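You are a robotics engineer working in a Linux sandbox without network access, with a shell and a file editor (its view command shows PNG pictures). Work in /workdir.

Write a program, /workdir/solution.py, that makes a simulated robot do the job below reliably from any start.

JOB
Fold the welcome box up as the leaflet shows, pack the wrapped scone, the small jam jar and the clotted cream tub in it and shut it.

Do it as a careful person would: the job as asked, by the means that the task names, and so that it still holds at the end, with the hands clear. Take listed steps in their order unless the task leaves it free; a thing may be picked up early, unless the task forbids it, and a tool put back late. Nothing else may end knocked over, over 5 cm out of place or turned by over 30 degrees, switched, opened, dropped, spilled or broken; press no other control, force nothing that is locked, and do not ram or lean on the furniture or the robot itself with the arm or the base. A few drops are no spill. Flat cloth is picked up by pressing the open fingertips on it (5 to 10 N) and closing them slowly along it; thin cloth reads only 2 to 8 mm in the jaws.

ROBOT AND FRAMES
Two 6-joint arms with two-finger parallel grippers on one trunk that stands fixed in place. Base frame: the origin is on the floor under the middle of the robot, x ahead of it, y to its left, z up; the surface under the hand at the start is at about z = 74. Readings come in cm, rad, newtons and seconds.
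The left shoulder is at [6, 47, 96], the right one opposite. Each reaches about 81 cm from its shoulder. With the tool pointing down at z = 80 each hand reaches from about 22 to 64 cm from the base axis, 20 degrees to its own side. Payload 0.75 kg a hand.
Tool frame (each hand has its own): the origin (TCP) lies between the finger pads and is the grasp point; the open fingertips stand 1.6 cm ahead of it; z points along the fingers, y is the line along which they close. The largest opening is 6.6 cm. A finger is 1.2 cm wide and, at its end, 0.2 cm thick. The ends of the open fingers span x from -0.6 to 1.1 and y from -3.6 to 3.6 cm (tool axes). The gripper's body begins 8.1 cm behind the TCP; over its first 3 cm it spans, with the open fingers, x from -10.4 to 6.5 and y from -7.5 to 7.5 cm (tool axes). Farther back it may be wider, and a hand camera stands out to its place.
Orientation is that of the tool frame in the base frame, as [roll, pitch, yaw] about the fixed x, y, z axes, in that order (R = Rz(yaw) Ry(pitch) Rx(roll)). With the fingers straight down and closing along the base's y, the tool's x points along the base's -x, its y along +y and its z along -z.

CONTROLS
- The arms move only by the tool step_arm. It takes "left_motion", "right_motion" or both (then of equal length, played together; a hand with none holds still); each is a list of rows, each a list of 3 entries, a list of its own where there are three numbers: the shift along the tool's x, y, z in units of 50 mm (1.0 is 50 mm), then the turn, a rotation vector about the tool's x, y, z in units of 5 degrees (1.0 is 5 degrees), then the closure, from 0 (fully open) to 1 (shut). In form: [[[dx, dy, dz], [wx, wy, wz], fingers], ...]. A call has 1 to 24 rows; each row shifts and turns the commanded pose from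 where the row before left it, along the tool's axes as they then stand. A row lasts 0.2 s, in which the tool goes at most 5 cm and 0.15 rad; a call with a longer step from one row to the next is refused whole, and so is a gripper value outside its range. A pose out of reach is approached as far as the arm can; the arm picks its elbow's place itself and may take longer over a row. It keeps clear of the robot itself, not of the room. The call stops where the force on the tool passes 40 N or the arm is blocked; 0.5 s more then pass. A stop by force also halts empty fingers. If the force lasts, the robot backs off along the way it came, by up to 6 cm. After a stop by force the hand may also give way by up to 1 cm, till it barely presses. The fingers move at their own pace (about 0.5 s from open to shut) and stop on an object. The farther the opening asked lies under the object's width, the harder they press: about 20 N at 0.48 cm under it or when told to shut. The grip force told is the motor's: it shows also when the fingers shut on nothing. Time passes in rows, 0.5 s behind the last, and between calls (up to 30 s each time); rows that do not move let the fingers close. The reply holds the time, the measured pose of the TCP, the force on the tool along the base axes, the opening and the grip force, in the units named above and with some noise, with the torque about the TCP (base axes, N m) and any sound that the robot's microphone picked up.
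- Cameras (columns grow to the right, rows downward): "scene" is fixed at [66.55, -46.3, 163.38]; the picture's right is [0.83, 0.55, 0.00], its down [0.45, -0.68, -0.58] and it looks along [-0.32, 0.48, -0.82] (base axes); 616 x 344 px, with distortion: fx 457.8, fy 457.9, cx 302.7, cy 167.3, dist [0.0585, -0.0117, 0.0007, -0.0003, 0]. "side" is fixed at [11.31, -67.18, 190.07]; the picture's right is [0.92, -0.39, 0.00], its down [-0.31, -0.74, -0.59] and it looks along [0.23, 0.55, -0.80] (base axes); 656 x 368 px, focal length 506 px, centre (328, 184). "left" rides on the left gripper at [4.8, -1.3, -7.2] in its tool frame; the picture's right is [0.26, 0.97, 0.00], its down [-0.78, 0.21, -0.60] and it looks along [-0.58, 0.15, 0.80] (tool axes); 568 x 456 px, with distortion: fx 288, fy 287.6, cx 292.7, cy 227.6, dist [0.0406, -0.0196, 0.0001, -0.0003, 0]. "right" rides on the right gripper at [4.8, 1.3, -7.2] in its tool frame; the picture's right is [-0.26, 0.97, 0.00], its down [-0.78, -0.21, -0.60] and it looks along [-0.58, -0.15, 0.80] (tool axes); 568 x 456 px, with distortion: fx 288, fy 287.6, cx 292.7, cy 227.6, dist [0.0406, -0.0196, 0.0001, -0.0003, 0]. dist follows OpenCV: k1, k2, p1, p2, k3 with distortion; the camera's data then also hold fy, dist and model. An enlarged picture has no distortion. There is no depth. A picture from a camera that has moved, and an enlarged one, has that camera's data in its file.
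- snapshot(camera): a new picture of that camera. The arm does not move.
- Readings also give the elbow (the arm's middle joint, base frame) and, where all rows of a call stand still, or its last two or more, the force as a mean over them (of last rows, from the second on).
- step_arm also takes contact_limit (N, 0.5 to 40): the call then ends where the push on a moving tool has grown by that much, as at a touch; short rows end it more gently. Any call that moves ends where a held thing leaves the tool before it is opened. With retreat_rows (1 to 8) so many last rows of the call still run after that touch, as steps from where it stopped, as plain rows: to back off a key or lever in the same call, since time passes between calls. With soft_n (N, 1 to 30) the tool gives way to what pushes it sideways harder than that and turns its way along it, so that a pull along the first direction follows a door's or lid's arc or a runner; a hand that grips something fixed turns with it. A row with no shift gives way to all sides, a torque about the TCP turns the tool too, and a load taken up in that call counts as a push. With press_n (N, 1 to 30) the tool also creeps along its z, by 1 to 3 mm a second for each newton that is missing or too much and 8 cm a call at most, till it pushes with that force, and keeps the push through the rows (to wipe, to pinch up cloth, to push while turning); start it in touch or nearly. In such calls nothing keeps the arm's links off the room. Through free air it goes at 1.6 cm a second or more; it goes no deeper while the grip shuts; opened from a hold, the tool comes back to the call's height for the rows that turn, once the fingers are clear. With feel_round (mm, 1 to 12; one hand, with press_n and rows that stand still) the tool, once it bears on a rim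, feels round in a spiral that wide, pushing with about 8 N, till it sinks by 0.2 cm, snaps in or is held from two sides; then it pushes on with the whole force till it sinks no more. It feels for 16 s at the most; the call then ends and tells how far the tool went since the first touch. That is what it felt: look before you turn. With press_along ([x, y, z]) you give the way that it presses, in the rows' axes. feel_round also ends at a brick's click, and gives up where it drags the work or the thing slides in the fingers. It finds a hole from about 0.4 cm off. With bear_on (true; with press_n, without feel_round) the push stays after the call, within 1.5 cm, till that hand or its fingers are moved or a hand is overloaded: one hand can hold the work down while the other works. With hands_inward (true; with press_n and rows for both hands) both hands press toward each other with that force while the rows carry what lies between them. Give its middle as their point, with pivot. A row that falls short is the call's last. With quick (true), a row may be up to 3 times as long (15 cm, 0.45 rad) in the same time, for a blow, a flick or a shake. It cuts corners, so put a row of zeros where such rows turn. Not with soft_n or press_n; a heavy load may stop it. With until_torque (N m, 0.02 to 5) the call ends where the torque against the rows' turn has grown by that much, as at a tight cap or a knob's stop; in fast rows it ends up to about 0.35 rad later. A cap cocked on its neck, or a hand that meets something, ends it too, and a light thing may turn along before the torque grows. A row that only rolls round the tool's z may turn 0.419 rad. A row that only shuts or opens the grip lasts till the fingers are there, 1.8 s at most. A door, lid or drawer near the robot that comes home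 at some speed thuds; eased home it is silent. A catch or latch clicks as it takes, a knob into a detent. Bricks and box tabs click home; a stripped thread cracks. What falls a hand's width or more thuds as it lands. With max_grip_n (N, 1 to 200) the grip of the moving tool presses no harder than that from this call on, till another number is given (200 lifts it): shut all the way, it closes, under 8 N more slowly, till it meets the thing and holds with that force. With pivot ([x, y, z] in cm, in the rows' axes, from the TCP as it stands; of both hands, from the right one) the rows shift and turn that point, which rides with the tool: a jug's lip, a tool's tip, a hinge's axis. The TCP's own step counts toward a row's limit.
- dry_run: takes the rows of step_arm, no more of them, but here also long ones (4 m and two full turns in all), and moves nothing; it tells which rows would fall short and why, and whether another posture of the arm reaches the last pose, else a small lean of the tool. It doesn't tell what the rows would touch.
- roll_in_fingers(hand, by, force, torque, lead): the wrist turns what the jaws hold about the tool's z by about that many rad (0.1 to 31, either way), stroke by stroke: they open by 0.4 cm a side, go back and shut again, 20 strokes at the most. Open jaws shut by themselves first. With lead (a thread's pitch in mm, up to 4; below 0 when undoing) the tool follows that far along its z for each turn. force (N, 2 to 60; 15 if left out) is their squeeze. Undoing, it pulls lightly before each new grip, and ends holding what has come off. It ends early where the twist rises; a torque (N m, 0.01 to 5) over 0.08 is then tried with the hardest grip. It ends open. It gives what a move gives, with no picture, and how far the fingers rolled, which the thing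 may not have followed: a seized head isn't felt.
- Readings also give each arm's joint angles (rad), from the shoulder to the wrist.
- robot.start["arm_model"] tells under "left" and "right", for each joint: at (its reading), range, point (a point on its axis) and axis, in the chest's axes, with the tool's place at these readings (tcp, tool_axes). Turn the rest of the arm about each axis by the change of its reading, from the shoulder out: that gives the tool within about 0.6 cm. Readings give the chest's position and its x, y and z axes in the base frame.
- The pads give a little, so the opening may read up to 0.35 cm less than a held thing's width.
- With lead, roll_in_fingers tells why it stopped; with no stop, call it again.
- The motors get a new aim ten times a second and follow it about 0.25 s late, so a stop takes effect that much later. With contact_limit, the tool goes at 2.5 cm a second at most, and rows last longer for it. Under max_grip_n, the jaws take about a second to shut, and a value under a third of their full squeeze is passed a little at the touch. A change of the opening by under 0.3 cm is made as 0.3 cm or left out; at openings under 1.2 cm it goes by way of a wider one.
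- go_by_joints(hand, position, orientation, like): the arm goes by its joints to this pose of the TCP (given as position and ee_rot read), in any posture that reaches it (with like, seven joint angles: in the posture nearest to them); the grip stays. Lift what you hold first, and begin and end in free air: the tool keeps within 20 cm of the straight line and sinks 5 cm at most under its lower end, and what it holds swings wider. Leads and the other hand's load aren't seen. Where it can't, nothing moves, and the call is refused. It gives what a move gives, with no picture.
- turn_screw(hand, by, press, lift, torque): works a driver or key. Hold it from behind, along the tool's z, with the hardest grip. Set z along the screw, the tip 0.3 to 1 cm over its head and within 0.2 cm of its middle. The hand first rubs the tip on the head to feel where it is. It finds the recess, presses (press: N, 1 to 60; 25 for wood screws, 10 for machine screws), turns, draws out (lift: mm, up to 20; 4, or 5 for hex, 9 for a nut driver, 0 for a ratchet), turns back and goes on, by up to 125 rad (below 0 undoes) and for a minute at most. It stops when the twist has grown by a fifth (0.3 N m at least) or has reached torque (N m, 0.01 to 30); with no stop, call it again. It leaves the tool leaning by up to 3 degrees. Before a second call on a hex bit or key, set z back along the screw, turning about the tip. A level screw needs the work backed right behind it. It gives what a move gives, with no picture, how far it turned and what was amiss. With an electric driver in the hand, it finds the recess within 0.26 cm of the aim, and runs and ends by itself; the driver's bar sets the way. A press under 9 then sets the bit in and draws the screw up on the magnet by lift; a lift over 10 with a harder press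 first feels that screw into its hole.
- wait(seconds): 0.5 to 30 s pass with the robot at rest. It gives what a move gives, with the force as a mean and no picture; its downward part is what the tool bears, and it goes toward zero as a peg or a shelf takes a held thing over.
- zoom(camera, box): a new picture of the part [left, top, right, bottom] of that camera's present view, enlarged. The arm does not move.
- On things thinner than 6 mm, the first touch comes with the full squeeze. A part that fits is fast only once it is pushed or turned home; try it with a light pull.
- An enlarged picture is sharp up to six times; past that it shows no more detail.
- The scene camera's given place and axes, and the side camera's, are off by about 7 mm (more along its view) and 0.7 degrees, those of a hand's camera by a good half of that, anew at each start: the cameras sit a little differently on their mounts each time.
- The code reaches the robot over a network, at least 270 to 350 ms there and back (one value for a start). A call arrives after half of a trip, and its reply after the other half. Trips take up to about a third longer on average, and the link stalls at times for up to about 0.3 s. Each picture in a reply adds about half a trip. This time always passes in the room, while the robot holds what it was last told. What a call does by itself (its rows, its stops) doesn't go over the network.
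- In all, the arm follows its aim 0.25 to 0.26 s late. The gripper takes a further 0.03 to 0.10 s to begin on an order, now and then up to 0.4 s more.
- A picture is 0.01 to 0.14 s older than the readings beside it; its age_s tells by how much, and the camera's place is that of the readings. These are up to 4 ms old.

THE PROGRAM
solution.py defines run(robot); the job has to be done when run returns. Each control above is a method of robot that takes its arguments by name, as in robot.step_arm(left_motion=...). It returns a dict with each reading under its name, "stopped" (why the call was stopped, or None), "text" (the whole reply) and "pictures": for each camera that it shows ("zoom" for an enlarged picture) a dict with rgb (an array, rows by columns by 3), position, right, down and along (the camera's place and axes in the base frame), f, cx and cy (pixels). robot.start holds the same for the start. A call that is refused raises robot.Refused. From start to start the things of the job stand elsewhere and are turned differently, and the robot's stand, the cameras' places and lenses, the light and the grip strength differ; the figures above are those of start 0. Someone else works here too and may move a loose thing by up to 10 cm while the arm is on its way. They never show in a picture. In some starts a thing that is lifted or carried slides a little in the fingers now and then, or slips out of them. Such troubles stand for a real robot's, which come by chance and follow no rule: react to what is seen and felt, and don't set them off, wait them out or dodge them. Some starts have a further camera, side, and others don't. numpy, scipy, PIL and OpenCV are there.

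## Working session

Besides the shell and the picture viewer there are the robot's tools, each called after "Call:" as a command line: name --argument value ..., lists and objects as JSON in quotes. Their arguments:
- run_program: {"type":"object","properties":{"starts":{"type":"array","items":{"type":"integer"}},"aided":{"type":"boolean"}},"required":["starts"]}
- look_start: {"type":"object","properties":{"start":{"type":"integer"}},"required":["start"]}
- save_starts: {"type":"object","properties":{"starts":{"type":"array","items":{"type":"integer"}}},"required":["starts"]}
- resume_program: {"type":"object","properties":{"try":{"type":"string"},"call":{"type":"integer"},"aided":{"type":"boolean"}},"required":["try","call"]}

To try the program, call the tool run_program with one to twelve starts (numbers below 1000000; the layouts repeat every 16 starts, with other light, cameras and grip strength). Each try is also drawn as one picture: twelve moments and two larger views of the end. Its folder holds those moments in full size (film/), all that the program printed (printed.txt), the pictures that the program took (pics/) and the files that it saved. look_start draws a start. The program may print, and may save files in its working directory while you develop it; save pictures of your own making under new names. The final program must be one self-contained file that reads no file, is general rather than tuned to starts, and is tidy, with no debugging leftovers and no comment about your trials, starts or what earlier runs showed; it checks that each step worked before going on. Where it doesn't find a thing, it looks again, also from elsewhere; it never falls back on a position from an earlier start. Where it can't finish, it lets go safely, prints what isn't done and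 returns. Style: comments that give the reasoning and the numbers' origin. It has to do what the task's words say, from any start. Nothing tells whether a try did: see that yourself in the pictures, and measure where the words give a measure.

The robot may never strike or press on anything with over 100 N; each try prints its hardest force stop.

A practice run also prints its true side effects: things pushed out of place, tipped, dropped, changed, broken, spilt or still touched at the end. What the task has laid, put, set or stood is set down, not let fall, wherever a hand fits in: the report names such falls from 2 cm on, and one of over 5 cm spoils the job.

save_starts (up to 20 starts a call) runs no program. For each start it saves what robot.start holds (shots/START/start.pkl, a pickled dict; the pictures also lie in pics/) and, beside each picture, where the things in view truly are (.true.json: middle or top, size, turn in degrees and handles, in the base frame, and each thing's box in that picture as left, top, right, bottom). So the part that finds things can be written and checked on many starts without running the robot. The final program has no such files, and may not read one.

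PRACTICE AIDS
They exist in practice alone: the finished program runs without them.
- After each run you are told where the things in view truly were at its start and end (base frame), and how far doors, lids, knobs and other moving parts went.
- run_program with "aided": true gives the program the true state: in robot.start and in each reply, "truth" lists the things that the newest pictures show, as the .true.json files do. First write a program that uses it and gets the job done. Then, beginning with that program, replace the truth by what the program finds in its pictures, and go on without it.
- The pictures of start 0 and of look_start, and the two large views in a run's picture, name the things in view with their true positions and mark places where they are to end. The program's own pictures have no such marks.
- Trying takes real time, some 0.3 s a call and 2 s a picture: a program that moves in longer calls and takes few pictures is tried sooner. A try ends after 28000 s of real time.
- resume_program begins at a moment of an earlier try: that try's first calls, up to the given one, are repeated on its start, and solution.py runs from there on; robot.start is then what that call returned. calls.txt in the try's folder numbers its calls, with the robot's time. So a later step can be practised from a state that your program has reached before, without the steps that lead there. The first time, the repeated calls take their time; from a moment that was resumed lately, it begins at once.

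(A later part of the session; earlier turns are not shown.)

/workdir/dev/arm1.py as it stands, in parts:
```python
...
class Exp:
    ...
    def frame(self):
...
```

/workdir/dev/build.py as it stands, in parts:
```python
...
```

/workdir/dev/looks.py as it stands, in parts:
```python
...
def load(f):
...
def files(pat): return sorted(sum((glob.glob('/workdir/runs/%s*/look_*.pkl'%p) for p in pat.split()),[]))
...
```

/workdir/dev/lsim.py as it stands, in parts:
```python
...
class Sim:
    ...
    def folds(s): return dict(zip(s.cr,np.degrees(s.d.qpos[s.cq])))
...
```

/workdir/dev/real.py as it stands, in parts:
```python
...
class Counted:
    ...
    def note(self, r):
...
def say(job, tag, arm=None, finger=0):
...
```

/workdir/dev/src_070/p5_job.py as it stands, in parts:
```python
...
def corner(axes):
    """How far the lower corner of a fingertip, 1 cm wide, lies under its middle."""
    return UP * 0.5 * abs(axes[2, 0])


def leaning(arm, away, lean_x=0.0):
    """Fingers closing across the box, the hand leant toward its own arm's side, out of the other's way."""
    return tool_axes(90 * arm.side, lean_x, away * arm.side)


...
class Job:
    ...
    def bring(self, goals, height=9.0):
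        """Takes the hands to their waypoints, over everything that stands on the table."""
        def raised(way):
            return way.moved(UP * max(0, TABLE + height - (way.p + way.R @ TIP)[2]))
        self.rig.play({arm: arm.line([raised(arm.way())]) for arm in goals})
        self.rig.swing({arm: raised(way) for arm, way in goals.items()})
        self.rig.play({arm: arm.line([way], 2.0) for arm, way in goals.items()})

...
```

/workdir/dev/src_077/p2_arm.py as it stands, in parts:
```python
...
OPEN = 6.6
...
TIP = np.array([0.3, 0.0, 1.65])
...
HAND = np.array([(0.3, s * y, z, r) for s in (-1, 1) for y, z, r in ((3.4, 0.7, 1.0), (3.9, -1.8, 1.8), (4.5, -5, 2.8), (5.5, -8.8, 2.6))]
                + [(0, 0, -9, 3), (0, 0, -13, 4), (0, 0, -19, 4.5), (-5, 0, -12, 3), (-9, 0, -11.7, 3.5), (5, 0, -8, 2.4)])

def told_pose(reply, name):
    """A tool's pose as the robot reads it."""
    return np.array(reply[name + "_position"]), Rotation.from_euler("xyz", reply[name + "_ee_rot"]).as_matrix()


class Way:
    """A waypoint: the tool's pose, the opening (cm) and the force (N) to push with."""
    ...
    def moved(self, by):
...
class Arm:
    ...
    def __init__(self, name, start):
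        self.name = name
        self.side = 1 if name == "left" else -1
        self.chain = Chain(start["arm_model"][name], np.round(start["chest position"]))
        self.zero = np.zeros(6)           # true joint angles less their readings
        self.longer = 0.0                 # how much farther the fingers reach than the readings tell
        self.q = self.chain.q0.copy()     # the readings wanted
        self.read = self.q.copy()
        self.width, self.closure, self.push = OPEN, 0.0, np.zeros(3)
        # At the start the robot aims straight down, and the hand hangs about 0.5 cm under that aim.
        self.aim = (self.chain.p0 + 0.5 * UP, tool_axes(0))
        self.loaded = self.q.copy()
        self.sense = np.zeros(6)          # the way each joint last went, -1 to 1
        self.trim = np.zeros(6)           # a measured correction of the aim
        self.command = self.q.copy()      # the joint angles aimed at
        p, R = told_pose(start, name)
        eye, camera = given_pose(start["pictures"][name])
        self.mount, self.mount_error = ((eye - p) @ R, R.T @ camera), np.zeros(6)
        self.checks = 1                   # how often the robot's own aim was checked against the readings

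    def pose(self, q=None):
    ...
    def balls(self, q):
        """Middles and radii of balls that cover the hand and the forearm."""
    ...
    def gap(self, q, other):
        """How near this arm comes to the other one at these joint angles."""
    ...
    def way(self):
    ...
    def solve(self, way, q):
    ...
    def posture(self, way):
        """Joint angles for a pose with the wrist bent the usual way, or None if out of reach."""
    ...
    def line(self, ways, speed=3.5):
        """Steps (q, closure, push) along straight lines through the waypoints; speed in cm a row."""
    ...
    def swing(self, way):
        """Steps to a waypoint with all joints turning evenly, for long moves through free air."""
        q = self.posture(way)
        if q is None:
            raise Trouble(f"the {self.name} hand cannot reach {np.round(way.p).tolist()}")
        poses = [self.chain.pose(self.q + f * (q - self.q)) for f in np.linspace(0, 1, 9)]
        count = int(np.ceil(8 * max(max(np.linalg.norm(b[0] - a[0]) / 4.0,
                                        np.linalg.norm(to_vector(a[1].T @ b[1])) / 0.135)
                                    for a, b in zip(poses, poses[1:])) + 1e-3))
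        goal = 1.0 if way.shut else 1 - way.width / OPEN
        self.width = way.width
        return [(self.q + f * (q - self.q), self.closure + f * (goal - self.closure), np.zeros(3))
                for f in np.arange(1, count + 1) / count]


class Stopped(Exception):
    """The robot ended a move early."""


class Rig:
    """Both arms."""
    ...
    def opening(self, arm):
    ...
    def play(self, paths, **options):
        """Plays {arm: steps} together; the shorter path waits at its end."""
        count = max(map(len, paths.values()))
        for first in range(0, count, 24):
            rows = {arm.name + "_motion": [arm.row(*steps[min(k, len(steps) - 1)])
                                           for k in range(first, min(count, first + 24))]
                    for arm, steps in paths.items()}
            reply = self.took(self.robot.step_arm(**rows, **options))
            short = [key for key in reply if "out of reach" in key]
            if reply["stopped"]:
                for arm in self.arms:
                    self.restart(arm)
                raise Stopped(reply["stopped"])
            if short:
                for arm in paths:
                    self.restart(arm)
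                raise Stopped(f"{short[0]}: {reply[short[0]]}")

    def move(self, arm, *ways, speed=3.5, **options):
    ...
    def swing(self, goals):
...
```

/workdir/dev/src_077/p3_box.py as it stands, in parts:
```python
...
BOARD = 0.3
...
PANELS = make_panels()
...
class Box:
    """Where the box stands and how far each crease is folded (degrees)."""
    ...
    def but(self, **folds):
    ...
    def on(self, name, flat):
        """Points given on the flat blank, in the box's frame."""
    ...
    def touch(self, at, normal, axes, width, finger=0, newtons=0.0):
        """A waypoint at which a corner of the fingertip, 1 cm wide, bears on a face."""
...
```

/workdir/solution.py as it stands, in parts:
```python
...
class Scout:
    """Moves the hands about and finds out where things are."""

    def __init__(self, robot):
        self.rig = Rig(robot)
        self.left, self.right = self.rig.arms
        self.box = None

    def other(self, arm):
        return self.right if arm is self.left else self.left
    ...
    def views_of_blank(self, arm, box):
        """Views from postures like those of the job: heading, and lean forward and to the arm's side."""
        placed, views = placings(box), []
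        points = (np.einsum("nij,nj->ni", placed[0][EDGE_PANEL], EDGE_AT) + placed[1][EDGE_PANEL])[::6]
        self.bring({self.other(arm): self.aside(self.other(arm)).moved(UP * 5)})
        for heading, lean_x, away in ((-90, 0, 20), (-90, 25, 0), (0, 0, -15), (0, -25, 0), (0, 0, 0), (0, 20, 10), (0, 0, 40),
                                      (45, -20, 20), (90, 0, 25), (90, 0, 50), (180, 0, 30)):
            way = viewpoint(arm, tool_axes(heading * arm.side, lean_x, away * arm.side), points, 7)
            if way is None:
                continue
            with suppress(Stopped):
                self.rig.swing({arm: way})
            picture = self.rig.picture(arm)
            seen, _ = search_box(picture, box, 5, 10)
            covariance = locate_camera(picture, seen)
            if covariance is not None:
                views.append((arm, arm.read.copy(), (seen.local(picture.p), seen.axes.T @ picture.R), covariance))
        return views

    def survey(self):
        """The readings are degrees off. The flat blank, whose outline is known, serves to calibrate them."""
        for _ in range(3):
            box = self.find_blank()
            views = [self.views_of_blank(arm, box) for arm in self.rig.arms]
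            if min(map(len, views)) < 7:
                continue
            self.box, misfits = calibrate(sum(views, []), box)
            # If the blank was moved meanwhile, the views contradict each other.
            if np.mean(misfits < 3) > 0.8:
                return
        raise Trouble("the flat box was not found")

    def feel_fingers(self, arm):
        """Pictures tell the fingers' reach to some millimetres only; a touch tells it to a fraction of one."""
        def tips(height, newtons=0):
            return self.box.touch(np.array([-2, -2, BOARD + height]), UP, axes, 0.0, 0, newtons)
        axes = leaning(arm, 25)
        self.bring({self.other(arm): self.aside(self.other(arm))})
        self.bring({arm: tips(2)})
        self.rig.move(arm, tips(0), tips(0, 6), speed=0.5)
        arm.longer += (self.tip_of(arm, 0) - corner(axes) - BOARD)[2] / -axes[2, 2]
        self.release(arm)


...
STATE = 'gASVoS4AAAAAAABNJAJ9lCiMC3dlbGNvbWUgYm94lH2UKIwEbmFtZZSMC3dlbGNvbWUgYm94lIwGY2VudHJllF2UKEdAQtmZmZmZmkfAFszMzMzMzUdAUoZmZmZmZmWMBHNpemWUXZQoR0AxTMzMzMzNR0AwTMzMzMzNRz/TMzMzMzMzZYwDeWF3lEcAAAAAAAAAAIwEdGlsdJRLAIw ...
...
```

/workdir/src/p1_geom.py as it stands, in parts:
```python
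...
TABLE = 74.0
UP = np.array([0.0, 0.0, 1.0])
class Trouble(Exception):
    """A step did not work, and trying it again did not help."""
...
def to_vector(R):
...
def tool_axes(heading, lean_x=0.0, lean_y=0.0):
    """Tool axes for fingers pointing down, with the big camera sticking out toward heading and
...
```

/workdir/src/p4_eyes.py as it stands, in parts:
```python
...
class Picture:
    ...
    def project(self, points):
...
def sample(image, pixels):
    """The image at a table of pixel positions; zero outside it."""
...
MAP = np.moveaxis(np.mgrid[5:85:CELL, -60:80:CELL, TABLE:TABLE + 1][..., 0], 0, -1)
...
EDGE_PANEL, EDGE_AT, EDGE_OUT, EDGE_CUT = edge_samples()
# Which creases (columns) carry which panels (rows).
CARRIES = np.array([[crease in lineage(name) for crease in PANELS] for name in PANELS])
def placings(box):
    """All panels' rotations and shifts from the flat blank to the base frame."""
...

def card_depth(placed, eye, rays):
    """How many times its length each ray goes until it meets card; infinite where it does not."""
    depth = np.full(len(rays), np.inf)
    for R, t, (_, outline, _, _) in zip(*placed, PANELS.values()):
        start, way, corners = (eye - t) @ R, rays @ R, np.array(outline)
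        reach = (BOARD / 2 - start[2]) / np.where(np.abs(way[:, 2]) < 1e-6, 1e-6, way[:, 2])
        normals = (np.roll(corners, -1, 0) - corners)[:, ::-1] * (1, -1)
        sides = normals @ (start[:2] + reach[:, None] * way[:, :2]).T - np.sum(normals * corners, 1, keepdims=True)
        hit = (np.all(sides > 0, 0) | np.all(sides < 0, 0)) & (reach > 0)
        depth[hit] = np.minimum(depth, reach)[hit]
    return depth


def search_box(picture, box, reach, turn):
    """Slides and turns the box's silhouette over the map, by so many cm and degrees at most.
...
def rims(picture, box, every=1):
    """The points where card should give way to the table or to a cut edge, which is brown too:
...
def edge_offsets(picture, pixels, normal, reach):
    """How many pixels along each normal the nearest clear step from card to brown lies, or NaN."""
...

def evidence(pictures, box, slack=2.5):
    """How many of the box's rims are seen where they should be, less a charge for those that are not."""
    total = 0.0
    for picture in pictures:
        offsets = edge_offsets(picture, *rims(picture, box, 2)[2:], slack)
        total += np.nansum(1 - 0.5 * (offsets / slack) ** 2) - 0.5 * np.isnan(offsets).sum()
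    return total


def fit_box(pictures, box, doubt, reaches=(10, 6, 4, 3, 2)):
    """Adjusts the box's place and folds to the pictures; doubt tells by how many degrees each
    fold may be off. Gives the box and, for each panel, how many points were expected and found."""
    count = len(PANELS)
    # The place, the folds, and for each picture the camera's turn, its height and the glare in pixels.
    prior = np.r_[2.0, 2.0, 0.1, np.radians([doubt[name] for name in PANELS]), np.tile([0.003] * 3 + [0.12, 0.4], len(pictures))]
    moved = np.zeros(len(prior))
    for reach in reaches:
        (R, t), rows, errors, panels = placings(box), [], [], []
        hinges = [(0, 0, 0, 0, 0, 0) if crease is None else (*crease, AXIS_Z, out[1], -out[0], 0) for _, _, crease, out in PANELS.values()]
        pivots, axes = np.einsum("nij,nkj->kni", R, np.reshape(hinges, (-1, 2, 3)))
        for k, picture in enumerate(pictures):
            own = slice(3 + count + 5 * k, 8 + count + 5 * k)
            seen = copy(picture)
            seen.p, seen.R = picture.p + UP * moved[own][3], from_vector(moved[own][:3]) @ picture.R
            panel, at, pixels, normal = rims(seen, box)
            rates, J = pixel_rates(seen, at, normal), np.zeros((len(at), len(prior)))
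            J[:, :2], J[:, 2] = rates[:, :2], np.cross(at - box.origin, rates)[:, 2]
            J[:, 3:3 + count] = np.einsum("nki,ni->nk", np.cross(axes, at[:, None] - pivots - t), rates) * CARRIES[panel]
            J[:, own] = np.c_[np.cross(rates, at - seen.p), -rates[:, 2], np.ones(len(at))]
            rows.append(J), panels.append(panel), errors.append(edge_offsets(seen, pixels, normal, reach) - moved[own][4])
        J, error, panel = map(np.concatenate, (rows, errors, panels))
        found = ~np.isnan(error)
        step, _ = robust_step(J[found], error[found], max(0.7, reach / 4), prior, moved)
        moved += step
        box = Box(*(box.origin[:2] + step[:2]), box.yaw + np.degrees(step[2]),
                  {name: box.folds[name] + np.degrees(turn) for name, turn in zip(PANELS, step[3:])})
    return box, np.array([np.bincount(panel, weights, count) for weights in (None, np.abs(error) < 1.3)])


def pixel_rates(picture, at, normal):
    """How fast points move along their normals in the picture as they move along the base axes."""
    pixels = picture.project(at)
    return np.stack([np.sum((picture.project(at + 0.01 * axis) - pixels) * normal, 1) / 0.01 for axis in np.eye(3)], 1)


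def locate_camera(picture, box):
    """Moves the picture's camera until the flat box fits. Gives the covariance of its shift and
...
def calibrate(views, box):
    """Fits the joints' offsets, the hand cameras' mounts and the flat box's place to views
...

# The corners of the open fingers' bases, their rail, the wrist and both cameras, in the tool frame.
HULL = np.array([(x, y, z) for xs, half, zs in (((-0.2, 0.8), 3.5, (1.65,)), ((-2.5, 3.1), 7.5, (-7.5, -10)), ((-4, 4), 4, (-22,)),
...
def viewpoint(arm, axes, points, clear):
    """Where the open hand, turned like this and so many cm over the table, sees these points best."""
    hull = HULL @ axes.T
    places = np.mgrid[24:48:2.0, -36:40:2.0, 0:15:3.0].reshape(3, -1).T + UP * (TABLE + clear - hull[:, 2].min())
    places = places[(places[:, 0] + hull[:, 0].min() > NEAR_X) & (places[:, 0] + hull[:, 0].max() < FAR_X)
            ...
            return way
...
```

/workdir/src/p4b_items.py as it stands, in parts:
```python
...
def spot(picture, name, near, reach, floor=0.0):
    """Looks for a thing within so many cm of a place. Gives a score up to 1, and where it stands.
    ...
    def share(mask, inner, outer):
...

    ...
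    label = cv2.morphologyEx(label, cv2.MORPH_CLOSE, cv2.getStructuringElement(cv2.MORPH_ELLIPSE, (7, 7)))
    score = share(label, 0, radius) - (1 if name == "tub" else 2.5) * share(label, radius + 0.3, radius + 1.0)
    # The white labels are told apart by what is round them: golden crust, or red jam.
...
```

```bash
cd /workdir; python3 - <<'E'
s=open('src/p4_eyes.py').read()
s=s.replace('''def pixel_rates(''','''def track(pictures, box, worked):
    """Fits a guess to the pictures, trying every angle for the folds that were worked on.
    Gives the evidence for the result, the box, and the share of its rims that was found."""
    guess = box.folds
    box, _ = fit_box(pictures, box, dict.fromkeys(PANELS, 0.01))
    for name in worked:
        # Where a panel is hidden and nothing tells, the guess stands.
        angles = np.arange(-60 if "ear" in name else 0, 150, 5.0)
        scores = [evidence(pictures, box.but(**{name: a})) - 0.04 * abs(a - guess[name]) for a in angles]
        box = box.but(**{name: angles[np.argmax(scores)]})
    box, (expected, found) = fit_box(pictures, box, {name: 6.0 if name in worked else 0.01 if angle in (0, 90) else 1.0
                                                     for name, angle in guess.items()})
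    box.folds |= {name: angle for name, angle in guess.items() if name not in worked and angle in (0, 90)}
    return evidence(pictures, box, 1.5), box, found.sum() / (expected.sum() + 15)


def pixel_rates(''')
open('src/p4_eyes.py','w').write(s)
E
cat > /tmp/t5.py <<'E'
exec(open('/workdir/dev/looks.py').read())
F=files('075 076 077'); rng=np.random.default_rng(0)
side=lambda n:[{n+' side':0,n+' front ear':0,n+' back ear':0},{n+' side':23,n+' front ear':0,n+' back ear':0},{n+' side':92,n+' front ear':-42,n+' back ear':-42}]
ear=lambda n:[{n:-42},{n:90}]
fr=[dict(front=a,top=b,inner=c) for a,b,c in((0,0,0),(25,2,54),(52,35,79),(90,90,90))]
lid=[dict(back=a,lid=b,flap=c) for a,b,c in((0,0,0),(25,3,59),(55,55,80),(88,92,88))]
wing=lambda n:[{n:0},{n:102}]
for i,G in [(k,side('far')) for k in (3,4,5,6,7)]+[(k,side('near')) for k in (8,9,10,11,12)]+[(k,ear('far front ear')) for k in (13,14,15)]+[(k,ear('far back ear')) for k in (16,17,18)]+[(k,ear('near back ear')) for k in (19,20,21)]+[(k,ear('near front ear')) for k in (22,23,24)]+[(k,fr) for k in (24,25,27,28,29)]+[(k,wing('near wing')) for k in (30,31,32)]+[(k,wing('far wing')) for k in (33,34,35)]+[(k,lid) for k in (36,37,38,44,45,46,47)]:
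    d=load(F[i]); T=d['T']; t=time.time(); n=rng.normal(0,1,3)*(.4,.4,1.2); o=''
    fold={k:0 if abs(v)<1.5 else 90 if k in('front','top','inner') and v>85 else v+.1 for k,v in T.folds.items()}
    for P in (d['P'][:1],d['P']):
        r=[track(P,Box(T.origin[0]+n[0],T.origin[1]+n[1],T.yaw+n[2],fold|g),list(g)) for g in G]
        e,b,q=max(r,key=lambda x:x[0]); o+=' | %.2f %.1f q%.2f '%(np.linalg.norm(b.origin-T.origin),b.yaw-T.yaw,q)+' '.join('%+.0f'%(b.folds[k]-T.folds[k]) for k in G[0])+' e'+','.join('%.0f'%x[0] for x in r)
    print(i,d['tag'][0],[round(T.folds[k]) for k in G[0]],o,'%.1fs'%(time.time()-t))
E
python3 /tmp/t5.py
```

```text
3 l [0, 0, 0]  | 0.02 0.0 q0.82 +2 -0 +1 e38,22,33 | 0.08 0.0 q0.89 +1 +0 +0 e62,63,63 2.3s
4 l [23, 0, -1]  | 0.07 -0.4 q0.81 +3 -1 +2 e31,37,36 | 0.06 -0.4 q0.87 +2 -15 +1 e68,66,67 2.3s
5 l [23, 0, -1]  | 0.09 -0.5 q0.79 +6 +0 +2 e2,28,22 | 0.11 -0.6 q0.86 +4 +0 +1 e49,52,50 2.3s
6 l [95, -43, -43]  | 0.10 -0.2 q0.80 -1 +3 -1 e20,15,30 | 0.08 -0.2 q0.85 -1 +18 -1 e60,55,59 2.3s
7 r [95, -43, -43]  | 0.07 -0.4 q0.81 -1 -6 +1 e11,12,35 | 0.03 -0.3 q0.85 -1 -7 -1 e42,60,61 2.3s
8 l [1, 0, 0]  | 0.02 -0.0 q0.83 +59 -40 -50 e40,40,41 | 0.05 -0.0 q0.83 +44 -40 -58 e62,61,64 2.5s
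9 l [24, 0, 0]  | 0.08 -0.1 q0.81 -89 -0 +0 e45,39,38 | 0.05 -0.1 q0.89 +0 -0 -1 e63,63,63 2.5s
10 l [24, 0, 0]  | 0.14 0.0 q0.73 -85 -0 +0 e33,24,23 | 0.05 -0.1 q0.82 +0 -0 -1 e50,50,48 2.5s
11 l [95, -42, -42]  | 0.04 -0.2 q0.84 -7 +2 +42 e43,43,52 | 0.05 -0.1 q0.87 +69 +42 +36 e95,98,93 2.6s
12 r [95, -42, -42]  | 0.16 -0.3 q0.81 +65 +33 +37 e60,60,45 | 0.16 -0.1 q0.84 +0 +1 +0 e84,85,84 2.6s
13 r [-43]  | 0.13 -0.2 q0.83 -2 e31,31 | 0.18 -0.2 q0.81 +2 e31,28 0.7s
14 l [90]  | 0.07 -0.0 q0.87 -1 e49,53 | 0.18 0.1 q0.88 -1 e112,112 0.8s
15 r [90]  | 0.11 0.0 q0.84 -125 e44,44 | 0.13 0.1 q0.82 -1 e90,96 0.8s
16 l [-43]  | 0.12 0.0 q0.83 -1 e40,42 | 0.23 0.1 q0.86 -1 e97,97 0.8s
17 l [89]  | 0.03 -0.0 q0.84 +1 e62,62 | 0.14 0.0 q0.87 +1 e122,124 0.8s
18 r [89]  | 0.07 0.0 q0.80 +0 e45,42 | 0.14 0.0 q0.83 -0 e68,68 0.8s
19 l [-41]  | 0.26 0.0 q0.61 -5 e36,32 | 0.11 -0.2 q0.74 +0 e68,68 0.8s
20 l [90]  | 0.20 0.1 q0.84 +1 e56,56 | 0.26 0.1 q0.88 +0 e103,103 0.8s
21 r [90]  | 0.03 -0.1 q0.77 -1 e42,43 | 0.20 0.0 q0.73 -1 e39,40 0.8s
22 r [-41]  | 0.10 -0.4 q0.69 +140 e56,57 | 0.05 -0.2 q0.81 +1 e91,90 0.8s
23 l [91]  | 0.13 0.1 q0.85 -0 e58,59 | 0.20 0.3 q0.88 -0 e130,133 0.8s
24 r [91]  | 0.14 -0.0 q0.72 +0 e67,68 | 0.14 0.1 q0.80 +0 e73,72 0.8s
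24 r [0, 0, 0]  | 0.37 0.2 q0.59 +119 +0 +56 e42,45,33,41 | 0.15 0.1 q0.81 -3 +4 +1 e89,65,83,56 2.9s
25 r [0, 0, 0]  | 0.12 -0.1 q0.76 -1 +0 +0 e45,43,33,20 | 0.10 -0.1 q0.77 -1 +0 -0 e82,74,39,49 2.7s
27 r [25, 1, 54]  | 0.20 -0.0 q0.72 -8 +34 -28 e29,29,30,18 | 0.14 0.1 q0.75 -4 +2 +0 e44,51,48,17 2.7s
28 l [90, 90, 89]  | 0.14 -0.4 q0.70 -1 -52 -85 e62,45,74,73 | 0.13 -0.4 q0.76 +0 +28 +1 e109,97,115,120 2.9s
29 r [90, 90, 89]  | 0.09 -0.4 q0.68 -1 -73 +16 e55,51,55,58 | 0.06 -0.3 q0.74 -1 +10 -34 e86,118,111,104 2.9s
30 l [0]  | 0.23 -0.3 q0.79 +12 e23,24 | 0.29 -0.4 q0.82 -0 e11,10 0.8s
31 l [103]  | 0.14 0.1 q0.65 -16 e75,76 | 0.16 0.1 q0.72 +1 e137,130 0.9s
32 r [103]  | 0.20 0.0 q0.69 +13 e44,45 | 0.09 0.1 q0.74 +2 e111,110 0.8s
33 l [1]  | 0.10 -0.3 q0.81 +1 e13,13 | 0.20 -0.6 q0.82 +0 e-9,-9 0.6s
34 l [101]  | 0.20 -0.2 q0.77 -101 e75,75 | 0.18 -0.3 q0.73 +36 e122,125 0.7s
35 r [101]  | 0.15 -0.5 q0.75 -1 e53,52 | 0.14 -0.3 q0.75 -1 e100,101 0.7s
36 l [0, 0, 0]  | 0.65 -0.2 q0.66 +87 +92 +45 e7,8,-6,34 | 0.38 -0.3 q0.58 +90 +88 +90 e-19,-19,-23,-18 2.7s
37 l [25, 0, 58]  | 0.12 0.1 q0.67 -2 +4 -22 e76,76,50,50 | 0.18 0.2 q0.72 -2 +4 -22 e111,115,71,64 2.9s
38 r [25, 0, 58]  | 0.06 0.0 q0.65 -0 +21 -58 e67,63,50,20 | 0.05 0.1 q0.73 -1 +2 +2 e130,131,119,61 2.9s
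44 r [25, 0, 58]  | 0.05 -0.1 q0.63 -2 +2 +0 e49,52,46,41 | 0.09 -0.0 q0.71 -1 +2 +1 e114,113,84,47 3.2s
45 l [25, 0, 58]  | 0.20 0.1 q0.71 -1 +1 +1 e67,67,39,41 | 0.17 0.1 q0.70 +0 +1 -2 e127,125,65,64 2.9s
46 l [88, 93, 87]  | 0.38 -0.2 q0.60 -2 +2 +3 e10,35,33,41 | 0.29 -0.3 q0.66 -3 +34 -87 e76,68,33,65 2.8s
47 r [88, 93, 87]  | 0.15 -0.2 q0.67 -3 +2 +3 e30,26,65,77 | 0.26 -0.3 q0.65 -4 +3 +13 e64,127,133,135 2.8s
```

```bash
cd /workdir; python3 - <<'E'
s=open('src/p4_eyes.py').read()
a=s.index('def evidence('); b=s.index('def fit_box(')
s=s[:a]+'''def evidence(pictures, box, slack=2.5):
    """How well the pictures bear a box out. Each rim point counts 1 if it is seen in its place and
    -0.5 if not; within the silhouette, card counts for the box and wood against it."""
    total, (R, t) = 0.0, placings(box)
    corners = np.einsum("nij,nj->ni", R[CORNER_PANEL], CORNERS) + t[CORNER_PANEL]
    for picture in pictures:
        offsets = edge_offsets(picture, *rims(picture, box, 2)[2:], slack)
        total += np.nansum(1 - 0.5 * (offsets / slack) ** 2) - 0.5 * np.isnan(offsets).sum()
        shape, pixels = np.zeros(picture.kind.shape, np.uint8), np.int32(np.clip(picture.project(corners), -999, 1999) * 16)
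        for panel in range(len(PANELS)):
            cv2.fillConvexPoly(shape, pixels[CORNER_PANEL == panel], 1, shift=4)
        total += picture.kind[shape > 0].sum() / 60
    return total


'''+s[b:]
s=s.replace('''# Which creases (columns)''','''CORNERS = np.array([(*at, BOARD / 2) for _, outline, _, _ in PANELS.values() for at in outline])
CORNER_PANEL = np.repeat(range(len(PANELS)), [len(outline) for _, outline, _, _ in PANELS.values()])
# Which creases (columns)''')
a=s.index('def track('); b=s.index('def pixel_rates(')
s=s[:a]+'''def track(pictures, guesses, worked):
    """Fits the guesses to the pictures, searching round them for the folds that were worked on.
    Gives the best box and the share of its rims that was found."""
    def best(boxes):
        return max(boxes, key=lambda box: evidence(pictures, box))

    placed = best([fit_box(pictures, guess, dict.fromkeys(PANELS, 0.01))[0] for guess in guesses])
    shares = {}
    for folds in {tuple(guess.folds.values()): guess.folds for guess in guesses}.values():
        box = placed.but(**folds)
        for name in worked:
            # Where a panel is hidden and nothing tells, the guess stands.
            angles = [a for a in folds[name] + np.arange(-30, 31, 5.0) if a > -3 or "ear" in name]
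            scores = [evidence(pictures, box.but(**{name: a})) - 0.1 * abs(a - folds[name]) for a in angles]
            box = box.but(**{name: angles[np.argmax(scores)]})
        # Folds that are told as exactly 0 or 90 degrees are untouched or locked.
        known = {name: angle for name, angle in folds.items() if angle in (0, 90) and name not in worked}
        doubt = {name: 4.0 if name in worked else 0.01 if name in known else 1.0 for name in PANELS}
        box, (expected, found) = fit_box(pictures, box, doubt, (4, 3, 2))
        shares[box.but(**known)] = found.sum() / (expected.sum() + 15)
    box = best(shares)
    return box, shares[box]


'''+s[b:]
open('src/p4_eyes.py','w').write(s)
s=open('/tmp/t5.py').read()
s=s.replace("r=[track(P,Box(T.origin[0]+n[0],T.origin[1]+n[1],T.yaw+n[2],fold|g),list(g)) for g in G]","b,q=track(P,[Box(T.origin[0]+n[0],T.origin[1]+n[1],T.yaw+n[2],fold|g) for g in G],list(G[0]))")
s=s.replace("e,b,q=max(r,key=lambda x:x[0]); ","").replace("+' e'+','.join('%.0f'%x[0] for x in r)","")
s=s.replace("    print(i,d['tag'][0]","    if max(abs(int(x)) for x in __import__('re').findall(r' ([+-]\\d+)(?= |$)',o))>5: print(i,d['tag'][0]")
open('/tmp/t5.py','w').write(s)
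E
python3 /tmp/t5.py
```

```text
5 l [23, 0, -1]  | 0.09 -0.5 q0.80 +9 +0 +2 | 0.11 -0.6 q0.86 +4 +0 +1 1.1s
8 l [1, 0, 0]  | 0.04 -0.0 q0.83 +8 -0 -1 | 0.02 0.0 q0.85 +4 -0 -2 1.2s
9 l [24, 0, 0]  | 0.04 -0.1 q0.84 -7 -0 +2 | 0.06 -0.1 q0.88 +0 -0 -1 1.3s
11 l [95, -42, -42]  | 0.06 -0.2 q0.84 -7 -0 -30 | 0.23 -0.1 q0.85 +0 +2 +0 1.2s
12 r [95, -42, -42]  | 0.24 -0.2 q0.67 -10 -0 -0 | 0.16 -0.1 q0.83 +0 +1 +1 1.2s
15 r [90]  | 0.12 0.0 q0.83 +9 | 0.13 0.1 q0.82 -1 0.4s
22 r [-41]  | 0.10 -0.4 q0.69 +140 | 0.05 -0.2 q0.85 +1 0.4s
23 l [91]  | 0.15 0.2 q0.83 -133 | 0.19 0.3 q0.87 -0 0.4s
25 r [0, 0, 0]  | 0.12 -0.2 q0.76 -1 +3 +45 | 0.10 -0.1 q0.77 -1 +3 -2 1.5s
28 l [90, 90, 89]  | 0.14 -0.4 q0.65 +2 +1 +1 | 0.14 -0.4 q0.78 -1 -40 -10 1.6s
29 r [90, 90, 89]  | 0.06 -0.5 q0.65 +1 +3 +1 | 0.07 -0.4 q0.65 +1 +13 +1 1.6s
30 l [0]  | 0.22 -0.4 q0.78 -6 | 0.29 -0.4 q0.83 +0 0.4s
33 l [1]  | 0.09 -0.3 q0.81 +2 | 0.25 -0.6 q0.78 +86 0.4s
37 l [25, 0, 58]  | 0.13 0.1 q0.69 -2 +3 -6 | 0.17 0.2 q0.72 -1 +2 -4 1.7s
44 r [25, 0, 58]  | 0.04 -0.2 q0.60 +1 +4 -55 | 0.10 -0.0 q0.71 -1 +2 +3 1.7s
45 l [25, 0, 58]  | 0.20 0.1 q0.69 -1 +2 -3 | 0.17 0.1 q0.71 -0 +1 -6 1.6s
46 l [88, 93, 87]  | 0.60 -0.2 q0.61 -10 +9 +1 | 0.13 -0.2 q0.68 -1 +1 +1 1.6s
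```

```bash
cd /workdir; python3 - <<'E'
s=open('src/p4_eyes.py').read()
# hull and viewpoint move to the arm / look parts
a=s.index("# The corners of the open fingers' bases"); s=s[:a].rstrip()+"\n"
s=s.replace('''def card_depth(''','''def outline_points(box):
    R, t = placings(box)
    return np.einsum("nij,nj->ni", R[EDGE_PANEL], EDGE_AT) + t[EDGE_PANEL]


def card_depth(''')
open('src/p4_eyes.py','w').write(s)

s=open('src/p2_arm.py').read()
s=s.replace('''

def told_pose(''','''# The corners of the open fingers' ends and bases, the wrist and both cameras, in the tool frame.
HULL = np.array([(x, y, z) for xs, half, zs in (((-0.2, 0.8), 3.5, (1.65,)), ((-2.5, 3.1), 7.5, (-7.5, -10)), ((-4, 4), 4, (-22,)),
                                               ((-11.5, -7), 2.3, (-9, -14)), ((6.3,), 2.3, (-6.5, -9)))
                 for x in xs for y in (-half, half) for z in zs])
# The hands keep between the robot's platform and the leaflet's stand, which leans back by 20 degrees.
NEAR_X, FAR_X = 19.0, 52.0


def extent(p, R):
    """How far a hand reaches toward the leaflet, and downward."""
    hull = p + HULL @ R.T
    return np.array([(hull[:, 0] - 0.36 * (hull[:, 2] - TABLE)).max(), -hull[:, 2].min()])


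def told_pose(''',1)
a=s.index("        poses = [self.chain.pose(self.q + f"); b=s.index("class Stopped")
s=s[:a]+'''        poses = [self.pose(self.q + f * (q - self.q)) for f in np.linspace(0, 1, 9)]
        count = int(np.ceil(8 * max(max(np.linalg.norm(b[0] - a[0]) / 4.0,
                                        np.linalg.norm(to_vector(a[1].T @ b[1])) / 0.135)
                                    for a, b in zip(poses, poses[1:])) + 1e-3))
        steps, goal, self.width = [], 1.0 if way.shut else 1 - way.width / OPEN, way.width
        # On its way the hand comes no lower and no nearer to the leaflet than at its ends.
        bounds = np.max([extent(*poses[0]), extent(*poses[-1]), (FAR_X - 2, -np.inf)], 0)
        for f in np.arange(1, count + 1) / count:
            between = self.q + f * (q - self.q)
            p, R = self.pose(between)
            far, low = np.maximum(extent(p, R) - bounds, 0)
            steps.append((self.solve(Way(p + (-far, 0, low), R, 0), between)[0],
                          self.closure + f * (goal - self.closure), np.zeros(3)))
        return steps


'''+s[b:]
s=s.replace("        self.longer = 0.0                 # how much farther the fingers reach than the readings tell\n","        self.longer = 0.0                 # how much farther the fingers reach than the readings tell\n")
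open('src/p2_arm.py','w').write(s)

s=open('src/p4b_items.py').read()
s=s.replace('''score = share(label, 0, radius) - (1 if name == "tub" else 2.5) * share(label, radius + 0.3, radius + 1.0)''','''score = share(label, 0, radius) - share(label, radius + 0.1, radius + 0.5)''')
open('src/p4b_items.py','w').write(s)
E
python3 /tmp/t3.py
```

```text
scone 47 good [0.27 0.43 0.93 1.  ] err [0.11 0.21 0.26] close  [[1.0, 0.24], [1.0, 0.21]] bad [[0.26, 29.47, 6.0], [0.31, 29.63, 7.0], [0.33, 12.76, 12.0], [0.26, 27.81, 12.0]]
jar 36 good [0.29 0.37 0.65 0.98] err [0.32 0.43 0.59] close  [[0.94, 0.19], [0.91, 0.32], [0.95, 0.24]] bad [[0.34, 10.24, 34.0], [0.66, 5.68, 45.0]]
tub 43 good [0.27 0.43 0.83 0.98] err [0.22 0.38 0.55] close  [[0.94, 0.19], [0.96, 0.23], [0.96, 0.37], [0.98, 0.06], [0.98, 0.06]] bad [[0.38, 1.52, 7.0], [0.25, 1.7, 28.0], [0.35, 1.63, 29.0], [0.28, 1.75, 38.0], [0.54, 3.43, 46.0], [0.58, 3.13, 46.0], [0.47, 4.9, 47.0], [0.48, 3.7, 47.0]]
scene scone 0.93 0.97 0.18 0.86 0.85 0.89 0.88 0.91 0.73 0.82 0.93 - 0.87 0.93 0.93 -
scene jar 0.70 0.88 0.56 0.82 0.76 0.78 0.71 0.77 0.71 0.48 0.74 - 0.71 0.86 0.92 -
scene tub 0.70 0.18! 0.42 0.68 0.79 0.65 0.72 0.72 0.70 0.19 0.49 0.69 0.24 0.65 0.56 0.73
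right scone 0.98 0.86 0.99 0.95 0.77 0.84 0.91 0.94 0.97 - 0.99 0.50 0.90 - 0.76 0.94
right jar 0.94 0.88 0.50 0.99 - 0.26 0.51 - - 0.78 - 0.40 0.65 - - -
right tub 0.54 0.78 0.26 0.87 0.65 0.53 0.75 0.64 0.22! 0.20! 0.81 0.57 0.19! 0.88 0.53 0.62
left scone - - 0.55 - - - - 1.00 - 0.35 - - - - 0.51 0.89
left jar 0.88 0.98 0.46 - - - 0.92 - 0.98 0.25 - 0.96 - 0.95 - -
left tub - 0.28! - - - - 0.24! - - - - 0.23! - - - -
```

```bash
cd /workdir; cat > src/p5_look.py <<'E'


# ---------------------------------------------------------------- looking

X, Y = np.eye(3)[:2]


def corner(axes):
    """How far the lower corner of a fingertip, 1 cm wide, lies under its middle."""
    return UP * 0.5 * abs(axes[2, 0])


def leaning(arm, away, lean_x=0.0):
    """Fingers closing across the box, the hand leant toward its own arm's side, out of the other's way."""
    return tool_axes(90 * arm.side, lean_x, away * arm.side)


def distances(points, others):
    """How far each point is from the nearest of the others, seen from above."""
    others = np.array([other[:2] for other in others]).reshape(-1, 2)
    return np.linalg.norm(np.array(points)[:, None, :2] - others, axis=2).min(1, initial=np.inf)


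def viewpoint(arm, other, axes, points, clear):
    """Where the open hand, turned like this and so many cm over the table, sees these points
    best. Gives the view's worth and the waypoint, which is None if there is no such place."""
    hull, (balls, radii) = HULL @ axes.T, other.balls(other.q)
    places = np.mgrid[22:48:2.0, -36:40:2.0, 0:15:3.0].reshape(3, -1).T + UP * (TABLE + clear - hull[:, 2].min())
    places = places[(places[:, 0] + hull[:, 0].min() > NEAR_X) & (places[:, 0] + hull[:, 0].max() < FAR_X)
                    & (np.linalg.norm(places - 20 * axes[:, 2] - arm.chain.points[1], axis=1) < 57)]
    gaps = np.linalg.norm(places[:, None, None] + (HAND[:, :3] @ axes.T)[:, None] - balls, axis=3) - HAND[:, 3:] - radii
    places, (eye, camera) = places[np.all(gaps > 4, (1, 2))], arm.mount
    sight = (points - places[:, None]) @ axes - eye
    local, passing = sight @ camera, eye + sight * (TIP[2] - eye[2]) / np.maximum(sight[..., 2:], 0.1)
    # A point has to lie well inside the picture, and over the fingertips or between them.
    seen = ((np.abs(local[..., 0]) < 0.85 * local[..., 2]) & (np.abs(local[..., 1]) < 0.65 * local[..., 2])
            & ((passing[..., 0] > 1.8) | (np.abs(passing[..., 1]) < 2.6)))
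    worth = np.sum(seen / np.sqrt(np.linalg.norm(sight, axis=2)), 1)
    for k in np.argsort(-worth)[:8]:
        way = Way(places[k], axes, OPEN)
        q = arm.posture(way)
        if seen[k].mean() > 0.15 and q is not None and arm.gap(q, other) > 3:
            return worth[k], way
    return 0, None


class Scout:
    """Moves the hands about and finds out where things are."""

    def __init__(self, robot):
        self.rig = Rig(robot)
        self.left, self.right = self.rig.arms
        self.box = Box(38, 15, 0)
        self.food = dict.fromkeys(FOOD)           # what is still to be packed, and where it stands
        self.bare = np.zeros(MAP.shape[:2], bool)  # where the table's wood was seen

    def other(self, arm):
        return self.right if arm is self.left else self.left

    def headroom(self):
        return max(9.0, outline_points(self.box)[:, 2].max() - TABLE + 3.5)

    def bring(self, goals):
        """Takes the hands to their waypoints, over everything that stands on the table."""
        def raised(way):
            return way.moved(UP * max(0, TABLE + self.headroom() + extent(way.p, way.R)[1]))

        ups = {arm: arm.line([raised(arm.way())]) for arm in goals if raised(arm.way()).p[2] > arm.way().p[2] + 0.5}
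        self.rig.play(ups)
        self.rig.swing({arm: raised(way) for arm, way in goals.items()})
        self.rig.play({arm: arm.line([way], 2.0) for arm, way in goals.items() if raised(way).p[2] > way.p[2]})

    def put_aside(self, *arms):
        ways = {arm: Box(0, 0, 0).way((36, 32 * arm.side, 25), leaning(arm, 10), OPEN) for arm in arms}
        self.bring({arm: way for arm, way in ways.items() if np.linalg.norm(way.p - arm.way().p) > 1})

    def release(self, arm, by=2.0):
        way = arm.way()
        self.rig.move(arm, way.moved(0), way.moved(UP * by))

    def tip_of(self, arm, finger):
        p, R = arm.pose()
        return self.box.local(p + R @ (TIP + (0, finger * self.rig.opening(arm) / 2, 0)))

    def views_of_blank(self, arm, box):
        """Views from postures like those of the job: heading, and lean forward and to the arm's side."""
        self.put_aside(self.other(arm))
        views = []
        for heading, lean_x, away in ((-90, 0, 20), (-90, 25, 0), (0, 0, -15), (0, -25, 0), (0, 0, 0), (0, 20, 10), (0, 0, 40),
                                      (45, -20, 20), (90, 0, 25), (90, 0, 50), (180, 0, 30)):
            axes = tool_axes(heading * arm.side, lean_x, away * arm.side)
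            _, way = viewpoint(arm, self.other(arm), axes, outline_points(box)[::6], 7)
            if way is None:
                continue
            with suppress(Stopped):
                self.rig.swing({arm: way})
            picture = self.rig.picture(arm)
            seen, _ = search_box(picture, box, 5, 10)
            covariance = locate_camera(picture, seen)
            if covariance is not None:
                views.append((arm, arm.read.copy(), (seen.local(picture.p), seen.axes.T @ picture.R), covariance))
        return views

    def survey(self):
        """The readings are degrees off. The flat blank, whose outline is known, serves to calibrate them."""
        for _ in range(3):
            box, _ = search_box(self.rig.picture(), self.box, 22, 44)
            views = [self.views_of_blank(arm, box) for arm in self.rig.arms]
            say(self, 'views %s' % list(map(len, views)))
            if min(map(len, views)) >= 4:
                self.box, misfits = calibrate(sum(views, []), box)
                say(self, 'misfits %s' % np.round(misfits, 1))
                # If the blank was moved meanwhile, the views contradict each other.
                if np.mean(misfits < 3) > 0.8:
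                    return
            self.put_aside(*self.rig.arms)
        raise Trouble("the flat box was not found")

    def feel_fingers(self, arm):
        """Pictures tell the fingers' reach to some millimetres only; a touch tells it to a fraction of one."""
        def tips(height, newtons=0):
            return self.box.touch(np.array([-2, -2, BOARD + height]), UP, axes, 0.0, 0, newtons)

        axes = leaning(arm, 25)
        self.put_aside(self.other(arm))
        self.bring({arm: tips(2)})
        self.rig.move(arm, tips(0), tips(0, 6), speed=0.5)
        arm.longer += (self.tip_of(arm, 0) - corner(axes) - BOARD)[2] / -axes[2, 2]
        self.release(arm)

    def view(self, arm, points, higher=0):
        """A picture of these points from the best place that the arm can reach."""
        _, way = max((viewpoint(arm, self.other(arm), tool_axes(0, lean_x, away * arm.side), points, self.headroom() + 3 + higher)
                      for lean_x, away in ((0, 25), (-20, 20), (20, 25), (0, 45))), key=lambda view: view[0])
        with suppress(Stopped):
            self.bring({arm: way} if way else {})
        return self.rig.picture(arm)

    def look(self, *arms, outcomes=({},)):
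        """Updates the box from these arms' cameras. outcomes are the folds that the last step may have left."""
        guesses, worked = [self.box] + [self.box.but(**folds) for folds in outcomes], list(outcomes[0])
        for higher in (0, 5, 10):
            wanted = CARRIES[:, np.isin(list(PANELS), worked)].any(1)[EDGE_PANEL]
            points = np.vstack([outline_points(guesses[0])[::8]] + [outline_points(guess)[wanted][::3] for guess in guesses[:2]])
            pictures = []
            for arm in arms:
                if len(arms) > 1:
                    self.put_aside(self.other(arm))
                pictures.append(self.view(arm, points, higher))
            # Somebody may have moved the box, so it is also searched for.
            box, share = track(pictures, guesses + [search_box(pictures[0], guess, 13, 16)[0] for guess in guesses], worked)
            note(self, pictures, box, share, worked)
            if share > 0.45:
                self.box = box
                return
            scene = self.rig.picture()
            guesses = [search_box(scene, guess, 20, 30)[0] for guess in guesses]
        raise Trouble("the box was lost from sight")

    def find_food(self):
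        best = dict.fromkeys(self.food, (0, None))
        for arm, middle in ((self.right, (38, -22)), (self.right, (56, -18)), (self.right, (50, 0)), (self.left, (52, 2)),
                            (self.left, (32, 0)), (self.right, (48, -38))):
            self.put_aside(self.other(arm))
            picture = self.view(arm, np.mgrid[-10:11:4, -14:15:4, 0:1].reshape(3, -1).T + (*middle, TABLE), 4)
            self.bare |= sample(picture.kind, picture.project(MAP)) < -0.5
            best = {name: max(best[name], spot(picture, name, middle, 26), key=lambda found: found[0]) for name in best}
            say(self, 'food %s' % {k: (round(float(s), 2), None if a is None else a.round(1).tolist()) for k, (s, a) in best.items()})
            if middle[0] > 50 and all(score > 0.7 for score, _ in best.values()):
                break
        scene = self.rig.picture() if any(score < 0.45 for score, _ in best.values()) else None
        for name, (score, at) in best.items():
            if score < 0.45:
                score, at = spot(scene, name, (45, -10), 35)
            if score < 0.3:
                raise Trouble(f"the {name} was not found")
            self.food[name] = at
E
python3 - <<'E'
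s=open('/workdir/src/p2_arm.py').read()
s=s.replace("count = max(map(len, paths.values()))","count = max(map(len, paths.values()), default=0)")
open('/workdir/src/p2_arm.py','w').write(s)
E
```

```text
(no output)
```

Call:
run_program --starts '[7]' --aided true

```text
start 7: the program ran to its end; ended at 182 s after 109 calls; force stops 0; side effects: none; picture: runs/078_start7/film.png
truly, at the start (base frame, cm): welcome box middle [38.1, 24.6, 74.1], turned 26.0 degrees; wrapped scone middle [43.4, -4.2, 75.5], turned 8.0 degrees; welcome box inside top [38.1, 24.7, 74.3], turned 26.0 degrees; small jam jar middle [30.4, -10.7, 75.6], turned -1.0 degrees; clotted cream tub middle [50.9, -16.0, 75.3], turned -80.0 degrees; welcome box left side middle [28.0, 19.6, 74.1], turned to -0.0 degrees (shut 90.0, open 0.0); welcome box front wall middle [42.9, 14.8, 74.1], turned to -0.0 degrees (shut 90.0, open 0.0); welcome box left front ear middle [32.7, 9.9, 74.1], turned to -0.0 degrees (shut 90.0, open 0.0); welcome box wall top middle [44.2, 12.1, 74.1], turned to -0.0 degrees (shut 90.0, open 0.0); welcome box back wall middle [33.4, 34.3, 74.1], turned to -0.0 degrees (shut 90.0, open 0.0); welcome box inner wall middle [45.4, 9.5, 74.1], turned to -0.0 degrees (shut 90.0, open 0.0); welcome box left back ear middle [23.3, 29.3, 74.1], turned to 0.0 degrees (shut 90.0, open 0.0); welcome box right side middle [48.3, 29.5, 74.1], turned to -0.0 degrees (shut 90.0, open 0.0); welcome box right front ear middle [53.0, 19.8, 74.1], turned to -0.0 degrees (shut 90.0, open 0.0); welcome box right back ear middle [43.6, 39.2, 74.1], turned to 0.0 degrees (shut 90.0, open 0.0); leaflet middle [66.2, 24.4, 87.3], turned -81.0 degrees
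truly, at the end (base frame, cm): welcome box middle [38.1, 24.6, 74.1], turned 26.0 degrees; wrapped scone middle [58.0, -17.6, 75.5], turned -14.0 degrees; welcome box inside top [38.1, 24.7, 74.3], turned 26.0 degrees; small jam jar middle [30.4, -10.7, 75.6], turned -1.0 degrees; clotted cream tub middle [54.5, -25.1, 75.3], turned -90.0 degrees; welcome box back wall middle [33.4, 34.3, 74.1], turned to -0.0 degrees (shut 90.0, open 0.0); welcome box right back ear middle [43.6, 39.2, 74.1], turned to 0.0 degrees (shut 90.0, open 0.0); welcome box lid middle [28.9, 43.6, 74.1], turned to 0.0 degrees (shut 90.0, open 0.0); welcome box left back ear middle [23.3, 29.3, 74.1], turned to 0.0 degrees (shut 90.0, open 0.0); welcome box right side middle [48.3, 29.5, 74.1], turned to -0.0 degrees (shut 90.0, open 0.0); welcome box left side middle [28.0, 19.6, 74.1], turned to -0.0 degrees (shut 90.0, open 0.0); welcome box right lid wing middle [38.0, 48.3, 74.1], turned to 0.0 degrees (shut 90.0, open 0.0); welcome box left lid wing middle [19.6, 39.4, 74.1], turned to 0.0 degrees (shut 90.0, open 0.0); welcome box front wall middle [42.9, 14.8, 74.1], turned to -0.0 degrees (shut 90.0, open 0.0); welcome box right front ear middle [53.0, 19.8, 74.1], turned to -0.0 degrees (shut 90.0, open 0.0); welcome box wall top middle [44.2, 12.1, 74.1], turned to -0.0 degrees (shut 90.0, open 0.0)
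truly, parts that move: welcome box left side turns from 90 (shut) to 0 (open) degrees: -0 at the start, -0 to -0 on the way, -0 at the end; welcome box front wall turns from 90 (shut) to 0 (open) degrees: -0 at the start, -0 to -0 on the way, -0 at the end; welcome box left front ear turns from 90 (shut) to 0 (open) degrees: -0 at the start, -0 to -0 on the way, -0 at the end; welcome box wall top turns from 90 (shut) to 0 (open) degrees: -0 at the start, -0 to -0 on the way, -0 at the end; welcome box back wall turns from 90 (shut) to 0 (open) degrees: -0 at the start, -0 to -0 on the way, -0 at the end; welcome box inner wall turns from 90 (shut) to 0 (open) degrees: -0 at the start, -0 to -0 on the way, -0 at the end; welcome box left back ear turns from 90 (shut) to 0 (open) degrees: 0 at the start, 0 to 0 on the way, 0 at the end; welcome box right side turns from 90 (shut) to 0 (open) degrees: -0 at the start, -0 to -0 on the way, -0 at the end
  #72 move the jar out of the way ! the jar is not where it was
  #82 move the jar out of the way ! the jar is not where it was
  #92 move the jar out of the way ! the jar is not where it was
  #102 move the jar out of the way ! the jar is not where it was
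FAILED Trouble('could not move the jar out of the way')   File "solution.py", line 1647, in work
#109 t=182
```

```bash
cd /workdir; head -24 runs/078_start7/log.txt | cut -c1-200; ls runs/078_start7/pics | tail -22 | tr '\n' ' '; cat dev/mont.py
```

```text
  #41 views [11, 7] 
  #41 misfits [1.  1.4 0.5 1.1 0.5 1.3 1.1 0.7 1.8 0.7 0.4 1.  0.6 0.5 0.6 0.5 0.9 0.8] 
  #43 food {'scone': (0.84, [43.5, -4.4]), 'jar': (0.93, [30.5, -10.7]), 'tub': (0.8, [51.2, -16.2])} 
  #45 food {'scone': (0.91, [43.5, -4.4]), 'jar': (0.93, [30.5, -10.7]), 'tub': (0.8, [51.2, -16.2])} 
[45 t=82] move the tub out of the way
  #48 tub 0.98 off [-0.2  0.1] 
  => box(38.3 24.3 25.4) 
[56 t=102] move the scone out of the way
  #60 scone 1.00 off [0.  0.1] 
  => box(38.3 24.3 25.4) 
[68 t=122] move the jar out of the way
  #72 jar 0.43 off [-0.   0.1] 
  #72 ! the jar is not where it was 
  #77 food {'scone': (0.94, [57.8, -17.9]), 'jar': (0.93, [30.5, -10.8]), 'tub': (0.88, [54.5, -25.2])} 
  #79 food {'scone': (0.96, [57.9, -17.9]), 'jar': (0.93, [30.5, -10.8]), 'tub': (0.88, [54.5, -25.2])} 
  => box(38.3 24.3 25.4) 
[79 t=137] move the jar out of the way
  #82 jar 0.39 off [-0.   0.1] 
  #82 ! the jar is not where it was 
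  #87 food {'scone': (0.96, [57.8, -17.9]), 'jar': (0.96, [30.5, -10.8]), 'tub': (0.9, [54.5, -25.2])} 
  #89 food {'scone': (0.98, [58.0, -17.9]), 'jar': (0.96, [30.5, -10.8]), 'tub': (0.9, [54.5, -25.2])} 
  => box(38.3 24.3 25.4) 
[89 t=152] move the jar out of the way
  #92 jar 0.39 off [-0.   0.1] 
097_right.json 097_right.png 099_right.json 099_right.png 103_right.json 103_right.png 109_right.json 109_right.png 111_right.json 111_right.png 114_right.json 114_right.png 120_right.json 120_right.png 122_right.json 122_right.png 126_right.json 126_right.png 132_right.json 132_right.png 134_right.json 134_right.png import sys,os,cv2,numpy as np
def mont(ims,cols=2,w=560,gamma=1.0,out='/tmp/a.png'):
    if os.path.exists(out): os.remove(out)
    ims=[cv2.imread(i) if isinstance(i,str) else np.ascontiguousarray(i[...,::-1]) for i in ims]
    ims=[cv2.resize(i,(w,int(i.shape[0]*w/i.shape[1])),interpolation=cv2.INTER_AREA if i.shape[1]>w else cv2.INTER_CUBIC) for i in ims]
    rows=[ims[i:i+cols] for i in range(0,len(ims),cols)]
    M=np.zeros((sum(max(i.shape[0] for i in r) for r in rows),w*cols,3),np.uint8); y=0
    for r in rows:
        for k,i in enumerate(r): M[y:y+i.shape[0],k*w:(k+1)*w]=i
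        y+=max(i.shape[0] for i in r)
    cv2.imwrite(out,(255*(M/255.)**gamma).astype(np.uint8))
if __name__=='__main__':
    if os.path.exists('/tmp/a.png'): os.remove('/tmp/a.png')
    mont(sys.argv[4:],int(sys.argv[1]),int(sys.argv[2]),float(sys.argv[3]))
```

```bash
cd /workdir; ls runs/078_start7/pics/*png | tail -16 | tr '\n' ' '; python3 dev/mont.py 3 480 1 runs/078_start7/pics/{091,103,109}_right.png
```

```text
runs/078_start7/pics/055_right.png runs/078_start7/pics/057_right.png runs/078_start7/pics/061_right.png runs/078_start7/pics/076_right.png runs/078_start7/pics/091_right.png runs/078_start7/pics/097_right.png runs/078_start7/pics/099_right.png runs/078_start7/pics/103_right.png runs/078_start7/pics/109_right.png runs/078_start7/pics/111_right.png runs/078_start7/pics/114_right.png runs/078_start7/pics/120_right.png runs/078_start7/pics/122_right.png runs/078_start7/pics/126_right.png runs/078_start7/pics/132_right.png runs/078_start7/pics/134_right.png 
```

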